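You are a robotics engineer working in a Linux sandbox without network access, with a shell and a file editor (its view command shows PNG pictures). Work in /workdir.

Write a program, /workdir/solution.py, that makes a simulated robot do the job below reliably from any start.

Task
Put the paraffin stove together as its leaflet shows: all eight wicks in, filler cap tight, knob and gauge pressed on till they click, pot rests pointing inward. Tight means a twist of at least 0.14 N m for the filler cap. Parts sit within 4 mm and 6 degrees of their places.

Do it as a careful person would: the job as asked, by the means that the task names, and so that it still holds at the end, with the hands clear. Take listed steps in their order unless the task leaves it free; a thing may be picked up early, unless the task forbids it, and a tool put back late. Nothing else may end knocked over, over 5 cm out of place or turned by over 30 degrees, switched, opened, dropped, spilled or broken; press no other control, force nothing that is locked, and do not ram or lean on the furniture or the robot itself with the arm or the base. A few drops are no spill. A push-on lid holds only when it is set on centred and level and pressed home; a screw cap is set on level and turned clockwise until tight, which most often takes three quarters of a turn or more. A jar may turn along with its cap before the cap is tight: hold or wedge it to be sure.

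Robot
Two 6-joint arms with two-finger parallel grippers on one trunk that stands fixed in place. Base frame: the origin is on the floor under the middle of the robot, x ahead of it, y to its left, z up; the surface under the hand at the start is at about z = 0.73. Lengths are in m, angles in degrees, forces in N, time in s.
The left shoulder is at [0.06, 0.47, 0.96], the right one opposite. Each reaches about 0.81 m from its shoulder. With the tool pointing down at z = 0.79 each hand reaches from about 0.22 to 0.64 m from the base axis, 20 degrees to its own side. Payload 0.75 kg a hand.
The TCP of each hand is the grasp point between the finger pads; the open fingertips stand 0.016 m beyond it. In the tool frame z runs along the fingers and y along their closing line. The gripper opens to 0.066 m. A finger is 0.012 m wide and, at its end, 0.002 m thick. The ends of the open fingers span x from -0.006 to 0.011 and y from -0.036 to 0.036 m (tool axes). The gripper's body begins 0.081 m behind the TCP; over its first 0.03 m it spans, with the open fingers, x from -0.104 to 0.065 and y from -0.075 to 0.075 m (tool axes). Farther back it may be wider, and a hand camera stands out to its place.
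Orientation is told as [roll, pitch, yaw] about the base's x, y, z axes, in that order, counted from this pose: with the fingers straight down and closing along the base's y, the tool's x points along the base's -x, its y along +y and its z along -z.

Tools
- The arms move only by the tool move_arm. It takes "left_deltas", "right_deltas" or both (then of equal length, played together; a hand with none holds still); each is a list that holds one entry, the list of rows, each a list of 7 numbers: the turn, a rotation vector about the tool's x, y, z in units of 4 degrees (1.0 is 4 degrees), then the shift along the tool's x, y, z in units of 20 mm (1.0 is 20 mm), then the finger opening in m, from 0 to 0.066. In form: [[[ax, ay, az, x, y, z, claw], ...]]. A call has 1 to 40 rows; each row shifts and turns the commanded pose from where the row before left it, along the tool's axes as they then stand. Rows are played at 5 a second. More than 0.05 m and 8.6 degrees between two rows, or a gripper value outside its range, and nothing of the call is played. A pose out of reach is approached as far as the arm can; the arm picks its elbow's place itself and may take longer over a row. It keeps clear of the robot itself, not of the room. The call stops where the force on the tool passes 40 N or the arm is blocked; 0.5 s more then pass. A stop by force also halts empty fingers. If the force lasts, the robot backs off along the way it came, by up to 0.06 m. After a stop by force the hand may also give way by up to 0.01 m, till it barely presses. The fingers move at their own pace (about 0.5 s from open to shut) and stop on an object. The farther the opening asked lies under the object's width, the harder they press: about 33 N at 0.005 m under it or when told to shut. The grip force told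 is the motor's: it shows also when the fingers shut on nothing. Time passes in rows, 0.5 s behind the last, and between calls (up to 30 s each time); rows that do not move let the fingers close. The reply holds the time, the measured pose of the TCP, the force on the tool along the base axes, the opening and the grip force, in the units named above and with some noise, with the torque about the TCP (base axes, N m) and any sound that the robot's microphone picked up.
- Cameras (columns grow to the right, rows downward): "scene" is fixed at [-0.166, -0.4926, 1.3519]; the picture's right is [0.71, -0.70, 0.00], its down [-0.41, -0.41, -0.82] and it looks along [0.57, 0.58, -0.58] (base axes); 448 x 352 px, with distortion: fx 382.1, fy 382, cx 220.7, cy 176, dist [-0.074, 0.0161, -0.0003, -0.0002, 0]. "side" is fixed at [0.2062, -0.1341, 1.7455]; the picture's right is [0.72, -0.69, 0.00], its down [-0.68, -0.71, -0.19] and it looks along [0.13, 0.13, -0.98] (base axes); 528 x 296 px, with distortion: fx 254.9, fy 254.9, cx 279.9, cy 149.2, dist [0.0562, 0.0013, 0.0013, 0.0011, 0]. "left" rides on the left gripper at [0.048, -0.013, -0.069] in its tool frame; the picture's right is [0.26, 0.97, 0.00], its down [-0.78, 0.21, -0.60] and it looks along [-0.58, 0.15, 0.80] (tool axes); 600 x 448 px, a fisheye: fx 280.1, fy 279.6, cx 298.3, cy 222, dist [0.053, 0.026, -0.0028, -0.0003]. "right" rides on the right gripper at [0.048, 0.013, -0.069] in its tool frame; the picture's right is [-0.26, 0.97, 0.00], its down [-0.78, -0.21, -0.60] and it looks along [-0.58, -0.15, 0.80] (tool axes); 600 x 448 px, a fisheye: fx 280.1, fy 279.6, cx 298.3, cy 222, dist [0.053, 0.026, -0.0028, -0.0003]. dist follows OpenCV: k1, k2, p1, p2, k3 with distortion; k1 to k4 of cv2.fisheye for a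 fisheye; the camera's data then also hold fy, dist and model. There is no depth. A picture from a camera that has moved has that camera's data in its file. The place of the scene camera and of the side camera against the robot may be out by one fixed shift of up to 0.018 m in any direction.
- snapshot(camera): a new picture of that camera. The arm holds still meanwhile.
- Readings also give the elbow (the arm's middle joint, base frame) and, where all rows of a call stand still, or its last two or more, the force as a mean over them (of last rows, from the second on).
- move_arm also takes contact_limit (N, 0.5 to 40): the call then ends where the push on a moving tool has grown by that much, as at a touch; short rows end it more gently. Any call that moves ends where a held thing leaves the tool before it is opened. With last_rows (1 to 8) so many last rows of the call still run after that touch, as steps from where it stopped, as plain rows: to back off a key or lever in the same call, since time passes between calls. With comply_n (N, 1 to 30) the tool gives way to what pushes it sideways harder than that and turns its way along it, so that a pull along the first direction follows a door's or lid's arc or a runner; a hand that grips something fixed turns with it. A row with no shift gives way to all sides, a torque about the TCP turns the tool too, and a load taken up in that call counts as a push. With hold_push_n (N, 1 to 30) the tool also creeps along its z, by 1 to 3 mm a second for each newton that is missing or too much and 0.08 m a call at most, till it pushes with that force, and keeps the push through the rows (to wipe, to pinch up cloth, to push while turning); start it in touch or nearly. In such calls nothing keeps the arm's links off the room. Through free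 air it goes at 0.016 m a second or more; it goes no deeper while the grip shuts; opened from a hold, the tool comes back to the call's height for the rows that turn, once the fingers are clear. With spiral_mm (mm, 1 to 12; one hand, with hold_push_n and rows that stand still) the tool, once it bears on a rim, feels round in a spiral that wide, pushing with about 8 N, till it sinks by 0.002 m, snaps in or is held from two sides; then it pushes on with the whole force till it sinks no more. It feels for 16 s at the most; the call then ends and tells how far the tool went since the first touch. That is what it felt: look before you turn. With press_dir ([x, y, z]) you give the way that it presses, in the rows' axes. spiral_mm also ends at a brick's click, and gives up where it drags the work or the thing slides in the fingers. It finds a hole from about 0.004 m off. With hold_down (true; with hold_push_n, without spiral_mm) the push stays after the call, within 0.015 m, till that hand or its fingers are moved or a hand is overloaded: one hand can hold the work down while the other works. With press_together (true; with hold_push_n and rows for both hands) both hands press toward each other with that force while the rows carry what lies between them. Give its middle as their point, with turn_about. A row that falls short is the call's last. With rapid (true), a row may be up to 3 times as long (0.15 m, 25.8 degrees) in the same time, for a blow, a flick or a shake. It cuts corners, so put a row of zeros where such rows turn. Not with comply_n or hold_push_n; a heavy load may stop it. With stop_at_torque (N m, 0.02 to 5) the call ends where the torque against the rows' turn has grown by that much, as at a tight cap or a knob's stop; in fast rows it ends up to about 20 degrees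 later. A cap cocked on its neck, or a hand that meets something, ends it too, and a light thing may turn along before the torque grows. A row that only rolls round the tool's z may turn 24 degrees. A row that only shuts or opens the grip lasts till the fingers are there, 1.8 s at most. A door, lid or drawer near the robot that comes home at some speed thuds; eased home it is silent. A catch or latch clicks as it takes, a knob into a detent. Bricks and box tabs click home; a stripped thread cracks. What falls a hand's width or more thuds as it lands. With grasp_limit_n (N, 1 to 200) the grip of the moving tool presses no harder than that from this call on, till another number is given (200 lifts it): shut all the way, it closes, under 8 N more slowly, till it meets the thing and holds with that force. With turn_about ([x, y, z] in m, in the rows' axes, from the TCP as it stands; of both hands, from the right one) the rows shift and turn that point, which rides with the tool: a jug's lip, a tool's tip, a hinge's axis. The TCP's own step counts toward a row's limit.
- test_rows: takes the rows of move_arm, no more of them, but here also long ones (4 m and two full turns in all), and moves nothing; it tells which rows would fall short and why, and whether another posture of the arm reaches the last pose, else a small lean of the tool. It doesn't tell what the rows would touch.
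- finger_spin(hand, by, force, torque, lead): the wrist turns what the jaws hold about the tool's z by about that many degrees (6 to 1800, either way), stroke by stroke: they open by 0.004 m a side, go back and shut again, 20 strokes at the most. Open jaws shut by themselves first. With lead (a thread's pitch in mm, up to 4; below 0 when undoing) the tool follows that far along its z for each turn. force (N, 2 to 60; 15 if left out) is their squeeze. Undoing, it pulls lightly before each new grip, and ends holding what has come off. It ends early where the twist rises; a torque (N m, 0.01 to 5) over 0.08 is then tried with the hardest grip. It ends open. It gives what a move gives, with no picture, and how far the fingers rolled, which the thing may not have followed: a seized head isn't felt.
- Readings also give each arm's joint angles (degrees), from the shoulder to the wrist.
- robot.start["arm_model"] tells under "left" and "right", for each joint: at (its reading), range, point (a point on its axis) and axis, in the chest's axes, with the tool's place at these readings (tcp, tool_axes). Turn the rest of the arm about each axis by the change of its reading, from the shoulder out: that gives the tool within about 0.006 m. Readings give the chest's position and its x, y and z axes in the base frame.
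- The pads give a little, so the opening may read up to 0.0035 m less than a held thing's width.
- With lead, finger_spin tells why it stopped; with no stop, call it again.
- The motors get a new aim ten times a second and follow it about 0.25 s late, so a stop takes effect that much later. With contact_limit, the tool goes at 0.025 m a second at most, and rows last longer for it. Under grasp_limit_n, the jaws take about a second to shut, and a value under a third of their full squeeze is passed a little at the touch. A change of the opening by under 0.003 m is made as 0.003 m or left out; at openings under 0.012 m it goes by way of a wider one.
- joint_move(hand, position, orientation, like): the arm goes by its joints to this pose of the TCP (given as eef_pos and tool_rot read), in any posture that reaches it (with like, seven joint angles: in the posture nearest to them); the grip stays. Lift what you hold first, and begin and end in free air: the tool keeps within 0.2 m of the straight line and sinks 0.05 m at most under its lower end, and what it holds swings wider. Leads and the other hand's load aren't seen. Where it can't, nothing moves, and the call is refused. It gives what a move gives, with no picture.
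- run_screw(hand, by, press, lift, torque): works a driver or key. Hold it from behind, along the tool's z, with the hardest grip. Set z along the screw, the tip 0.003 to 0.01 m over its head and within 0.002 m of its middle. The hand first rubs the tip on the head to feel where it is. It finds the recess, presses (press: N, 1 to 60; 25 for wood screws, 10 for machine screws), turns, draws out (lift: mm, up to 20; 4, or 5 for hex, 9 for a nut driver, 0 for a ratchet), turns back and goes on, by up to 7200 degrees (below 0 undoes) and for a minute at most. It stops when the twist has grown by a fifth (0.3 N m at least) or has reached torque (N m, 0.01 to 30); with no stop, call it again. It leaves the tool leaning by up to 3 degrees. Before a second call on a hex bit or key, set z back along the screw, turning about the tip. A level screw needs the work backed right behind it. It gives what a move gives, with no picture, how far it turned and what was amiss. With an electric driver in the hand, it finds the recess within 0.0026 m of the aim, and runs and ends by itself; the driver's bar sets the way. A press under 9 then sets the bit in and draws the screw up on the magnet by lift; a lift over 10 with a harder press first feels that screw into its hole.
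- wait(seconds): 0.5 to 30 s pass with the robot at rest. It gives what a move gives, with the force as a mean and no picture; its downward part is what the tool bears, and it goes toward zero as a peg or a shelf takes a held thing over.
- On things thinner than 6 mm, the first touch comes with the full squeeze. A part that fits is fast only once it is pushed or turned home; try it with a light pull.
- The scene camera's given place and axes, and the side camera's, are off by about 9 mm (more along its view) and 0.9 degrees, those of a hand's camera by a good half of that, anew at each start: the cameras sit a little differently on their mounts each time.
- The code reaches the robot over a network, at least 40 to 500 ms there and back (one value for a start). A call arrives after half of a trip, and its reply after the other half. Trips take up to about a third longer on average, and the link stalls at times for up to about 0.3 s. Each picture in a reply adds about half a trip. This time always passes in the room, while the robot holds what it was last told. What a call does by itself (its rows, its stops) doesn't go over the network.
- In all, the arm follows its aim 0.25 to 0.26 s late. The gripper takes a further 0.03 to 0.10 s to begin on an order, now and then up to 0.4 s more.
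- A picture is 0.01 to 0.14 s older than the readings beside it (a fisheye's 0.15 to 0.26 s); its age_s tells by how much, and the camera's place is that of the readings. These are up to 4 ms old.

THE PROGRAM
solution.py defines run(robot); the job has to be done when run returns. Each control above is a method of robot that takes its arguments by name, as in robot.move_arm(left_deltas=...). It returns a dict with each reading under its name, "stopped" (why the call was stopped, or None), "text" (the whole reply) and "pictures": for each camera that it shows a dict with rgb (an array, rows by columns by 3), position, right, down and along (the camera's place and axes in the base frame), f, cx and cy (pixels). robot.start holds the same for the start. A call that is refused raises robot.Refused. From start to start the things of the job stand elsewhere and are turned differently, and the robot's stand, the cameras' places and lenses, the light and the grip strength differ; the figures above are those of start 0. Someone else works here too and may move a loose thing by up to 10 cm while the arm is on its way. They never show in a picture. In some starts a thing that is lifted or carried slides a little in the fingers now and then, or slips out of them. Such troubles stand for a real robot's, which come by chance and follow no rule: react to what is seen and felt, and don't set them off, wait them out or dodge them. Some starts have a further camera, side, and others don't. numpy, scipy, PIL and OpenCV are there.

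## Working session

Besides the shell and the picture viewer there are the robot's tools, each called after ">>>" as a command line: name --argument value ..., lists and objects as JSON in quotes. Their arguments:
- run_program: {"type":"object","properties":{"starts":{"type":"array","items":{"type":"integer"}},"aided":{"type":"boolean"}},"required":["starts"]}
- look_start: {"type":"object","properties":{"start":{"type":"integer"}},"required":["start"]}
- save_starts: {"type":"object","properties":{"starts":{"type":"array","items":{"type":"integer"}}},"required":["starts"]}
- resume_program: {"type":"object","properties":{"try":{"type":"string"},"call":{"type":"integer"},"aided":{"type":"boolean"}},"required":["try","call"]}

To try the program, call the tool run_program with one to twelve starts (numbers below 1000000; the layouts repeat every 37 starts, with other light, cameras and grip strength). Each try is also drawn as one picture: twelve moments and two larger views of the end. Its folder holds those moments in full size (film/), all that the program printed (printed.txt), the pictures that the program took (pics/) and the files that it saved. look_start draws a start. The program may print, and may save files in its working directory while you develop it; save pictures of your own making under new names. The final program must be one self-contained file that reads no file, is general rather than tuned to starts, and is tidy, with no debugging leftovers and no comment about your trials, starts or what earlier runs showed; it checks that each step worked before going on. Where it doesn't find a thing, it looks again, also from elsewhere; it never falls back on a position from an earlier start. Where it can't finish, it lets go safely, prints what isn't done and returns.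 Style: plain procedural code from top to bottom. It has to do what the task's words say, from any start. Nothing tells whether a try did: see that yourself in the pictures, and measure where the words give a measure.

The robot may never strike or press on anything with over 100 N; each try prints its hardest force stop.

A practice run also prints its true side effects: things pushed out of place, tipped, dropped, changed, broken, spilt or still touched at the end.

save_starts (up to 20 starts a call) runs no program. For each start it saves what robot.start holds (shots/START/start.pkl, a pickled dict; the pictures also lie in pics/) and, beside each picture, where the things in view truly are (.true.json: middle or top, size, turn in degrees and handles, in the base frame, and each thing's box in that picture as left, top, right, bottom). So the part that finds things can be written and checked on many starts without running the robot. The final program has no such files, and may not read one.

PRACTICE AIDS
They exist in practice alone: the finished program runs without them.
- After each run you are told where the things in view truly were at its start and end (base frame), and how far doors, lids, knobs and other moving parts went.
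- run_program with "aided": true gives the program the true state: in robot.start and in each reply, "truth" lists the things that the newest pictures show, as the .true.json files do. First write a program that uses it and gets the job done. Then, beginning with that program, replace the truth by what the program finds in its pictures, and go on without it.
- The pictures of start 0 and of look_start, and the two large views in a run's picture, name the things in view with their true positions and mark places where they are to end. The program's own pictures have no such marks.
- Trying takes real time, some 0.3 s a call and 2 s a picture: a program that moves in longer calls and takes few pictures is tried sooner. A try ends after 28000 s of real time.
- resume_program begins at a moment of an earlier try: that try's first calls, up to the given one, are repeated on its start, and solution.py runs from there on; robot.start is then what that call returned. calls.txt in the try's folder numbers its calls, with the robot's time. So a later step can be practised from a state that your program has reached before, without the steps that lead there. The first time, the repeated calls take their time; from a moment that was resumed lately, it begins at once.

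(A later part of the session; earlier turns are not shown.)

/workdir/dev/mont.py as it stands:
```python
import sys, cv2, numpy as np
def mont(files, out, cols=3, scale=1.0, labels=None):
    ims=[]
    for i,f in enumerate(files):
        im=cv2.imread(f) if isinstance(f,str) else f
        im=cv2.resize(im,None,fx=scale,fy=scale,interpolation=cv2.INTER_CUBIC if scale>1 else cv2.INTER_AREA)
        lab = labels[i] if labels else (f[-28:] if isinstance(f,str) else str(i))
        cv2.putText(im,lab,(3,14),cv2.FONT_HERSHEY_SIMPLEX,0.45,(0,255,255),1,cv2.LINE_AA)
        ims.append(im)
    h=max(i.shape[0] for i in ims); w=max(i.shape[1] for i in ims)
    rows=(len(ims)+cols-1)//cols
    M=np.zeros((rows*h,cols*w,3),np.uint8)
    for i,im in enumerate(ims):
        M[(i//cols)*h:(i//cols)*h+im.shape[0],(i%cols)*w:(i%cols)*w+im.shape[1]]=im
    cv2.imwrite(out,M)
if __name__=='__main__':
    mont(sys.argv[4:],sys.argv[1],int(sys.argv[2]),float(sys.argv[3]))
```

View /workdir/v/a.png

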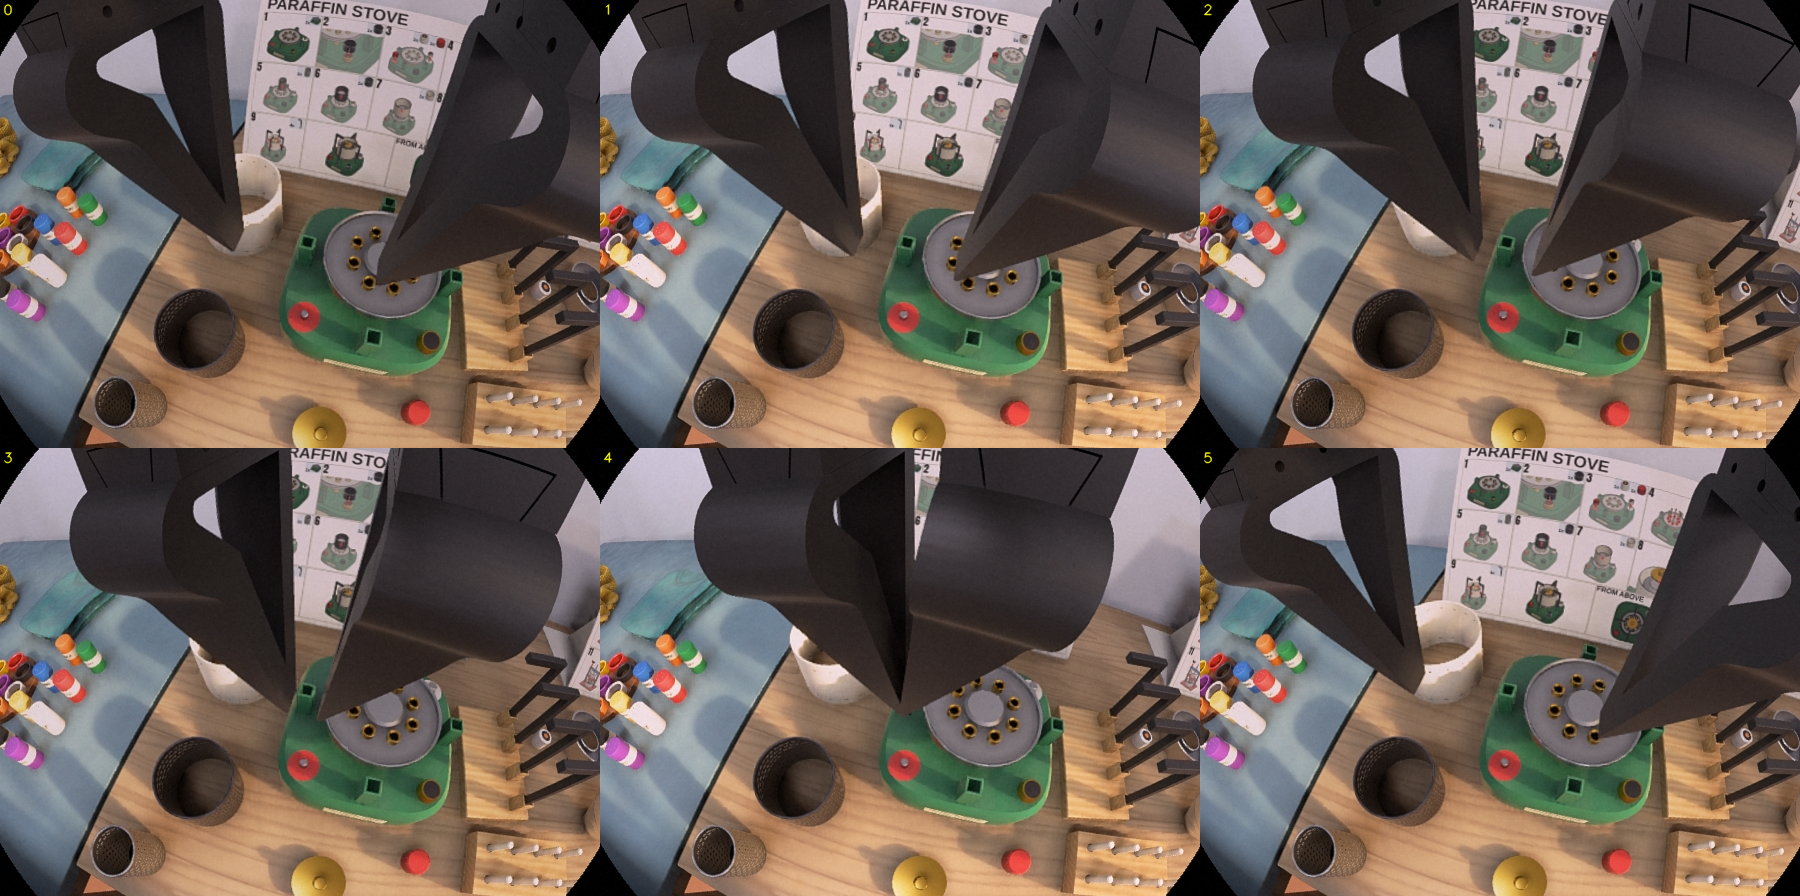

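View /workdir/v/b.png

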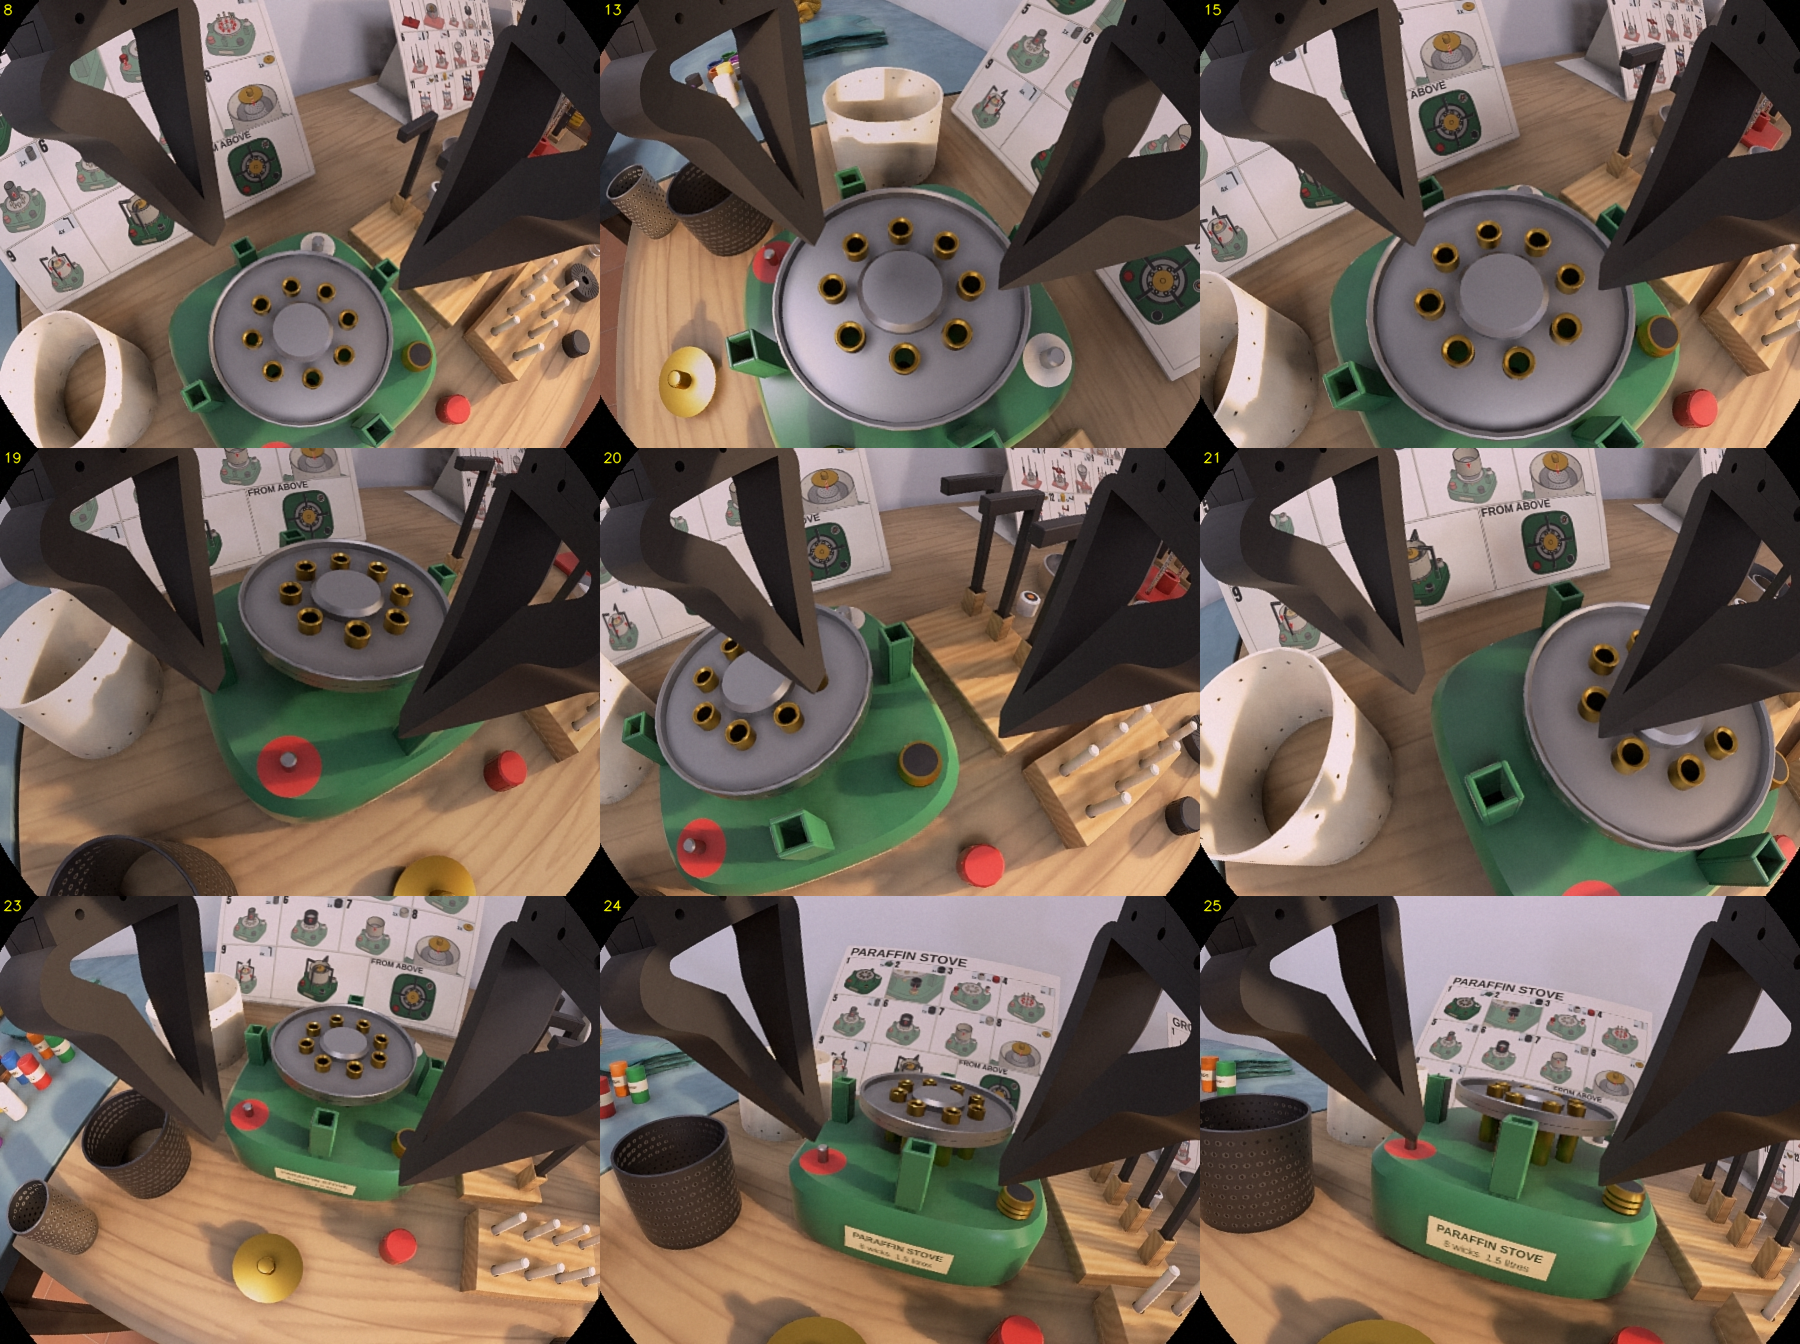

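View /workdir/v/c.png

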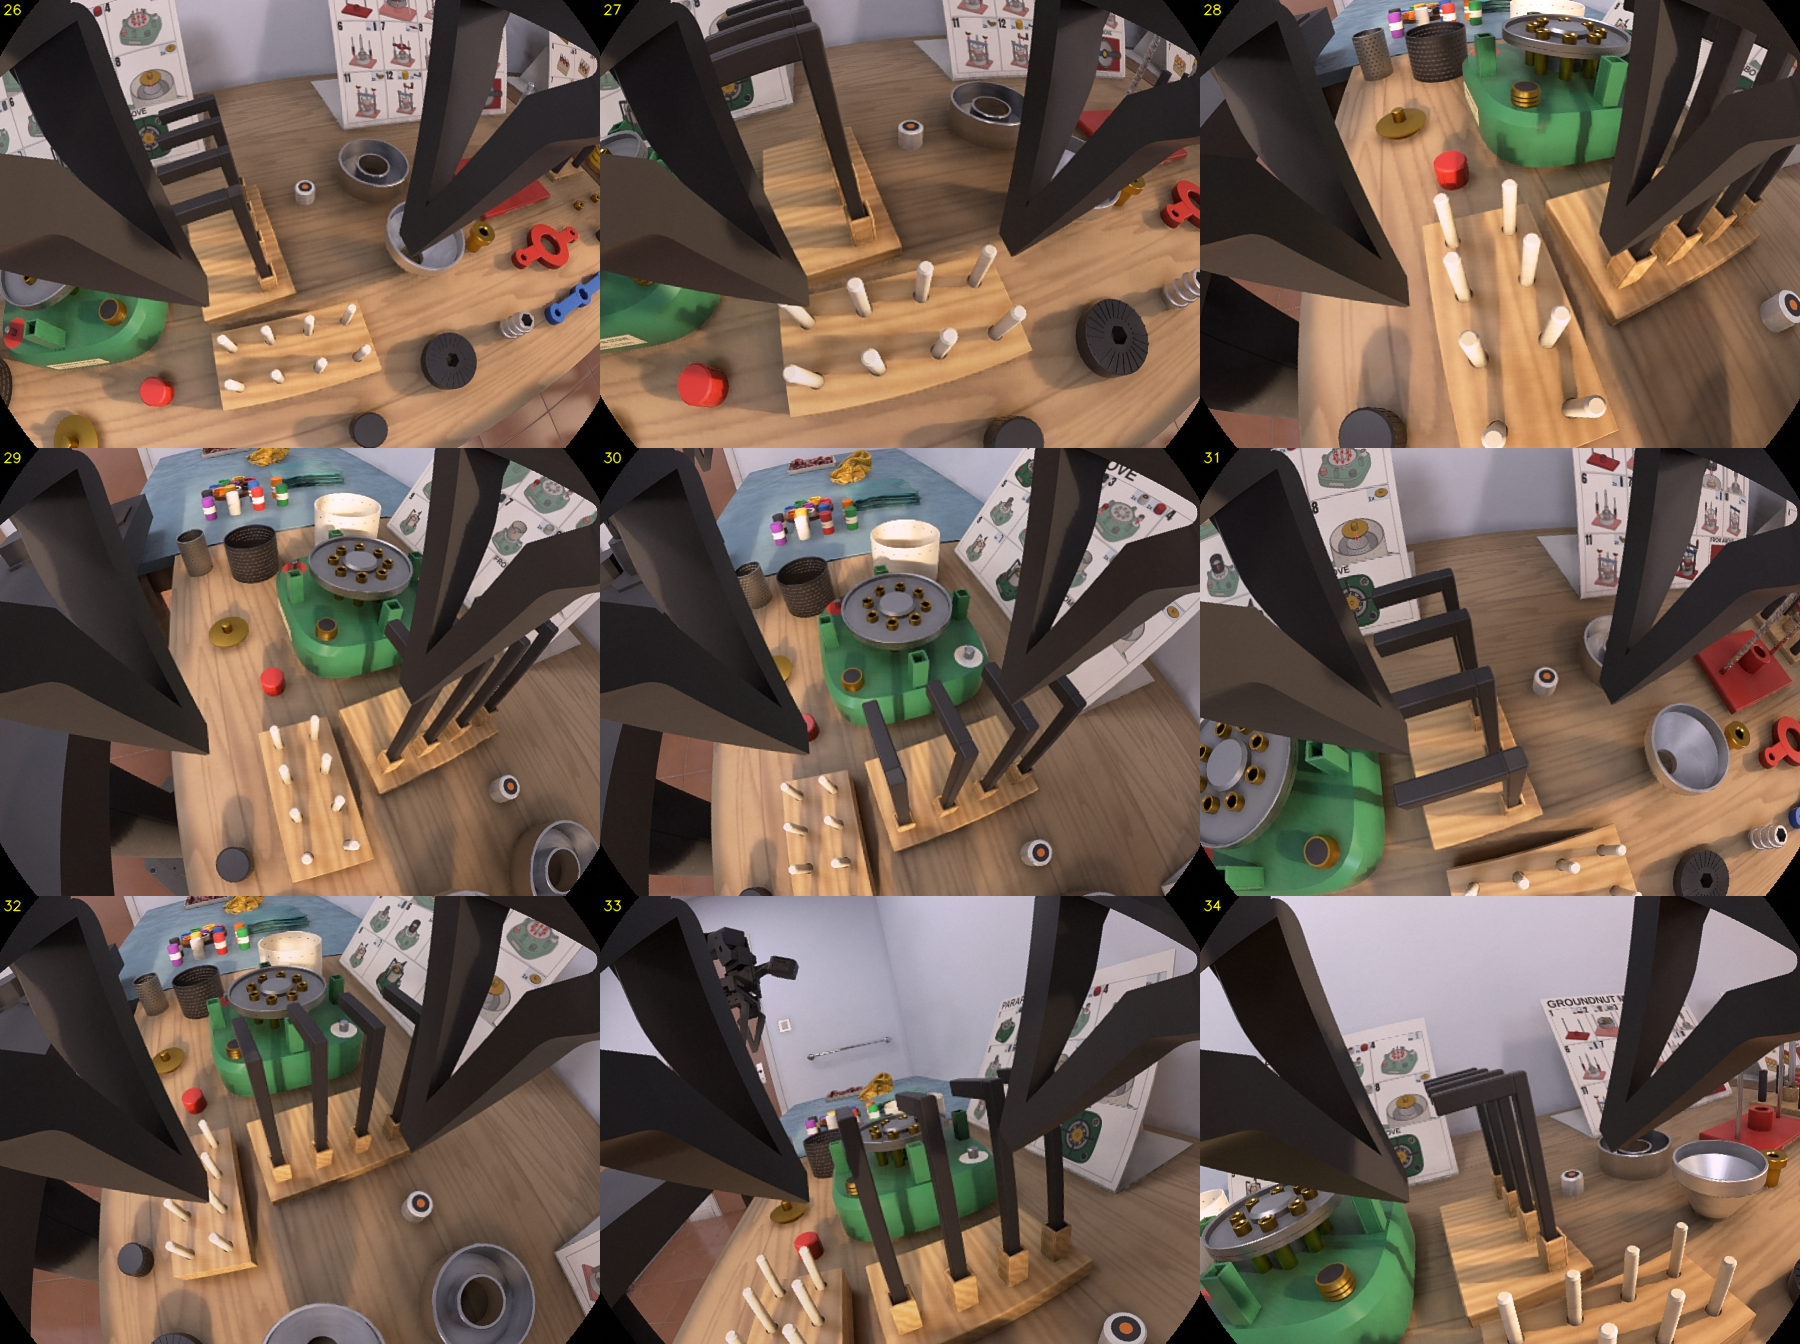

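```bash
cd /workdir; python3 - <<'EOF'
import cv2,glob,pickle
from dev.mont import mont
L=[l for l in pickle.load(open('runs/006_start6/log.pkl','rb')) if l['kind']=='snap']
ims=[l['pic']['rgb'][::-1,::-1,::-1].copy() for l in L]
def g(im): return (255*(im/255.)**0.75).astype('uint8')
mont([g(ims[13][170:448,140:480]),g(ims[19][80:358,180:520]),g(ims[25][160:438,150:490]),g(ims[20][150:428,40:380])],'v/a.png',2,2.7)
EOF
```

```text
(no output)
```

View /workdir/v/a.png

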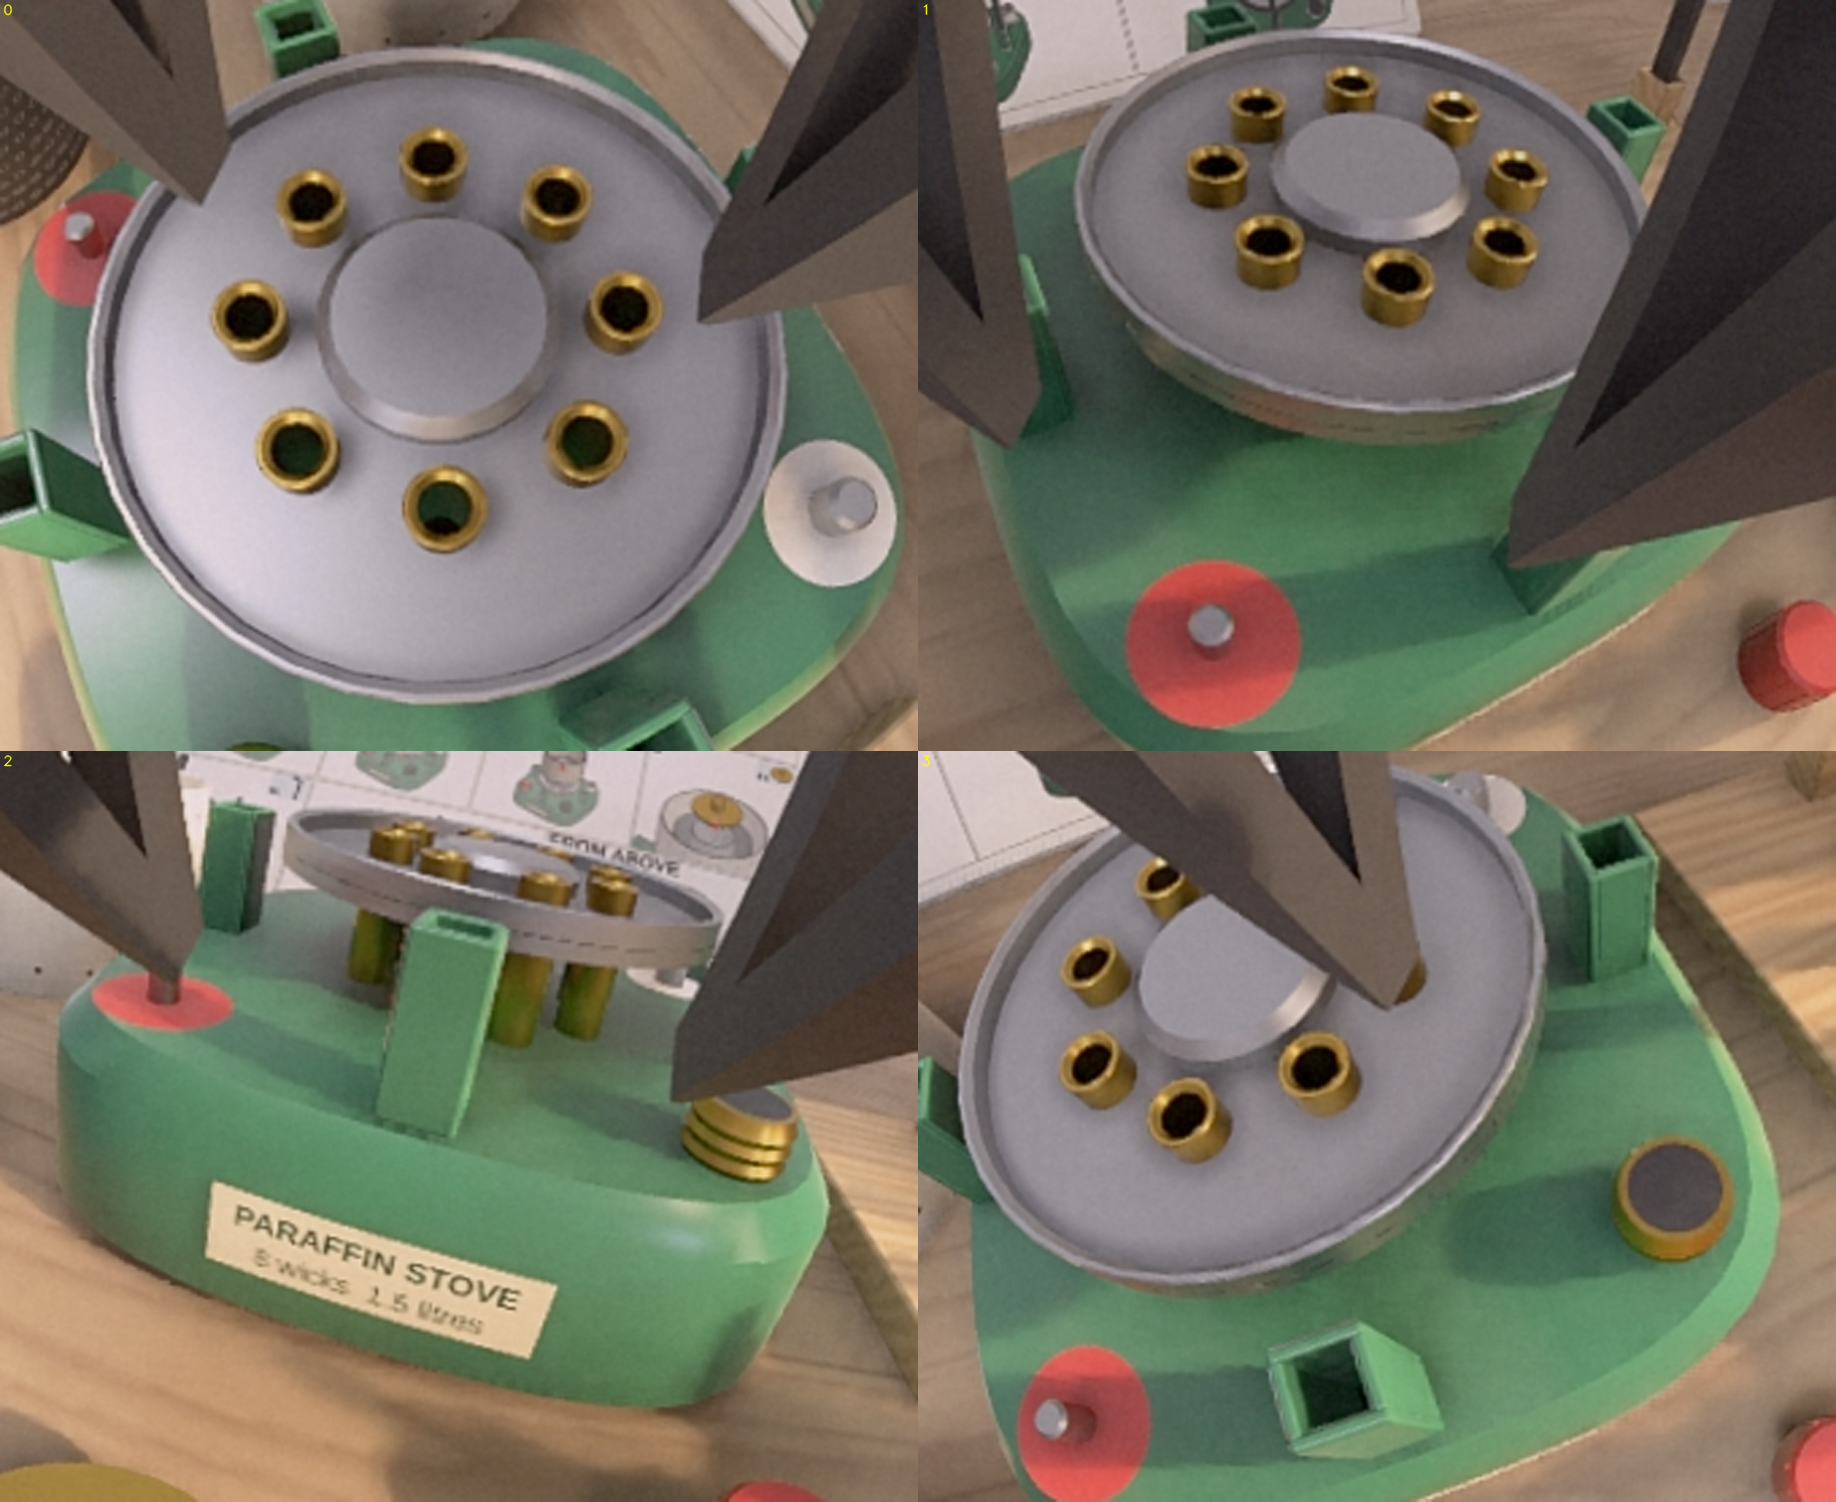

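```bash
cd /workdir; cat > dev/cam.py <<'EOF'
import numpy as np, cv2
from scipy.spatial.transform import Rotation as Rot
def T_of(R,p):
    T=np.eye(4);T[:3,:3]=R;T[:3,3]=p;return T
def inv(T): return T_of(T[:3,:3].T,-T[:3,:3].T@T[:3,3])
def app(T,P): return np.asarray(P)@T[:3,:3].T+T[:3,3]
def cam_T(pic):
    R=np.array([pic['right'],pic['down'],pic['along']]).T
    u,_,vt=np.linalg.svd(R); return T_of(u@vt,pic['position'])
def proj(pic,C):
    C=np.asarray(C,float); k=pic['dist']
    if pic['model']=='fisheye':
        r=np.hypot(C[...,0],C[...,1])+1e-12; t=np.arctan2(r,C[...,2]); t2=t*t
        s=t*(1+t2*(k[0]+t2*(k[1]+t2*(k[2]+t2*k[3]))))/r
        x,y=C[...,0]*s,C[...,1]*s
    else:
        x,y=C[...,0]/C[...,2],C[...,1]/C[...,2]; r2=x*x+y*y; s=1+r2*(k[0]+r2*(k[1]+r2*k[4]))
        x,y=x*s+2*k[2]*x*y+k[3]*(r2+2*x*x),y*s+k[2]*(r2+2*y*y)+2*k[3]*x*y
    return np.stack([pic['cx']+pic['f']*x,pic['cy']+pic['fy']*y],-1)
def rays(pic,uv):
    uv=np.asarray(uv,float);k=pic['dist']
    x=(uv[...,0]-pic['cx'])/pic['f'];y=(uv[...,1]-pic['cy'])/pic['fy'];d=np.hypot(x,y)+1e-12;t=d.copy()
    for _ in range(8):
        t2=t*t;t=t-(t*(1+t2*(k[0]+t2*(k[1]+t2*(k[2]+t2*k[3]))))-d)/(1+t2*(3*k[0]+t2*(5*k[1]+t2*(7*k[2]+t2*9*k[3]))))
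    return np.stack([x/d*np.sin(t),y/d*np.sin(t),np.cos(t)],-1)
def rectify(pic,T,c,z,half,res):
    g=np.arange(-half,half,res)+res/2
    X,Y=np.meshgrid(-g,-g,indexing='ij')
    P=np.stack([c[0]+X,c[1]+Y,np.full_like(X,z)],-1)
    uv=proj(pic,app(inv(T),P)).astype(np.float32)
    return cv2.remap(pic['rgb'],uv[...,0],uv[...,1],cv2.INTER_CUBIC)
EOF
python3 - <<'EOF'
import sys; sys.path.insert(0,'/workdir/dev')
import pickle
from cam import *
from mont import mont
L=[l for l in pickle.load(open('runs/006_start6/log.pkl','rb')) if l['kind']=='snap']
ims=[]
idx=[5,6,7,8,9,10,11,12,13,14,15,16,17,18,19,20,21,22,29,30]
for i in idx:
    p=L[i]['pic']; im=rectify(p,cam_T(p),(0.505,0.135),0.83,0.11,0.0007)[...,::-1].copy()
    n=im.shape[0]//2; cv2.drawMarker(im,(n,n),(0,0,255),markerSize=300); ims.append(im)
mont(ims,'v/a.png',5,1,[str(i) for i in idx])
EOF
```

```text
(no output)
```

View /workdir/v/a.png

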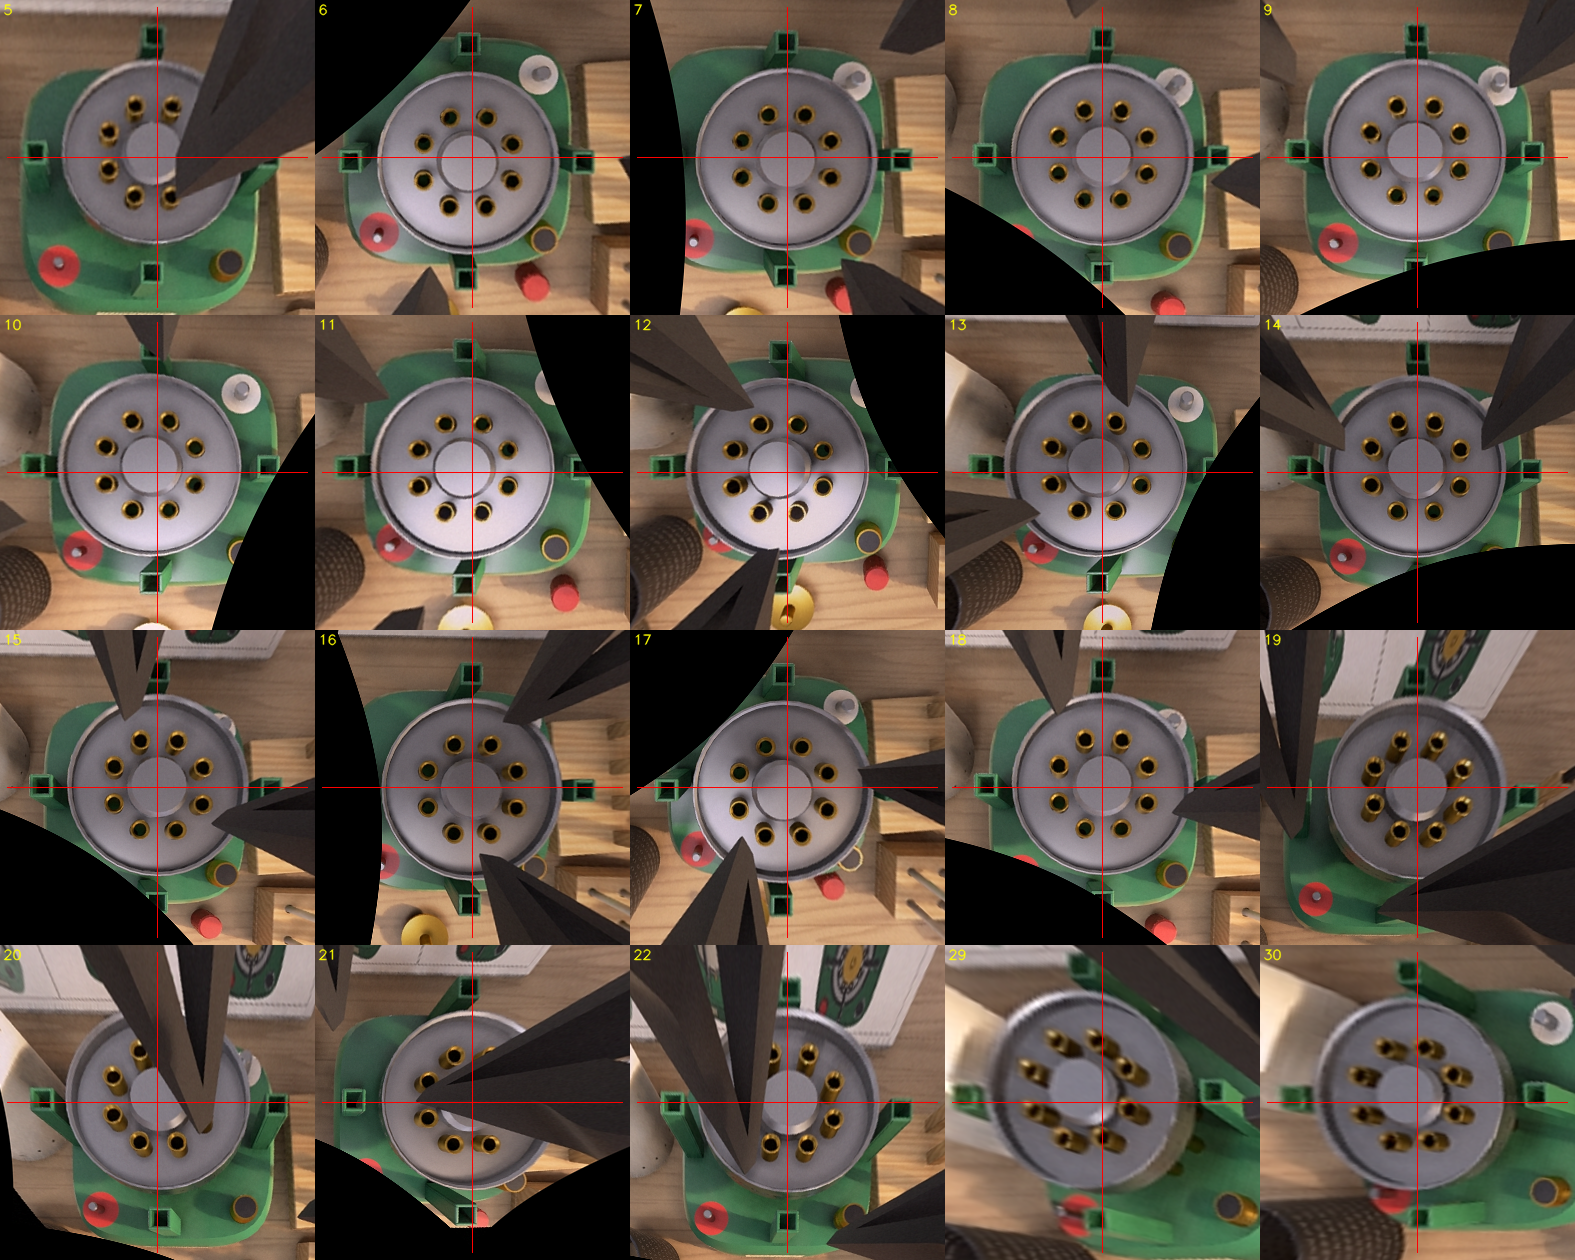

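```bash
cd /workdir; python3 - <<'EOF'
import sys; sys.path.insert(0,'/workdir/dev')
import pickle
from cam import *
from mont import mont
ims=[]
for s in range(37):
    st=pickle.load(open(f'shots/{s}/start.pkl','rb'))
    best=None
    p=st['pictures']['side']
    res=0.002
    im=rectify(p,cam_T(p),(0.5,0.05),0.745,0.45,res)[...,::-1].copy()
    def px(x,y): return (int((0.05+0.45-y)/res),int((0.95-x)/res))
    for y in (0.47,-0.47):
        cv2.circle(im,px(0.06,y),int(0.59/res),(0,255,255),1)
    ims.append(im[60:380])
mont(ims[:20],'v/a.png',4,1,[str(i) for i in range(20)])
mont(ims[20:],'v/b.png',4,1,[str(i) for i in range(20,37)])
EOF
```

```text
(no output)
```

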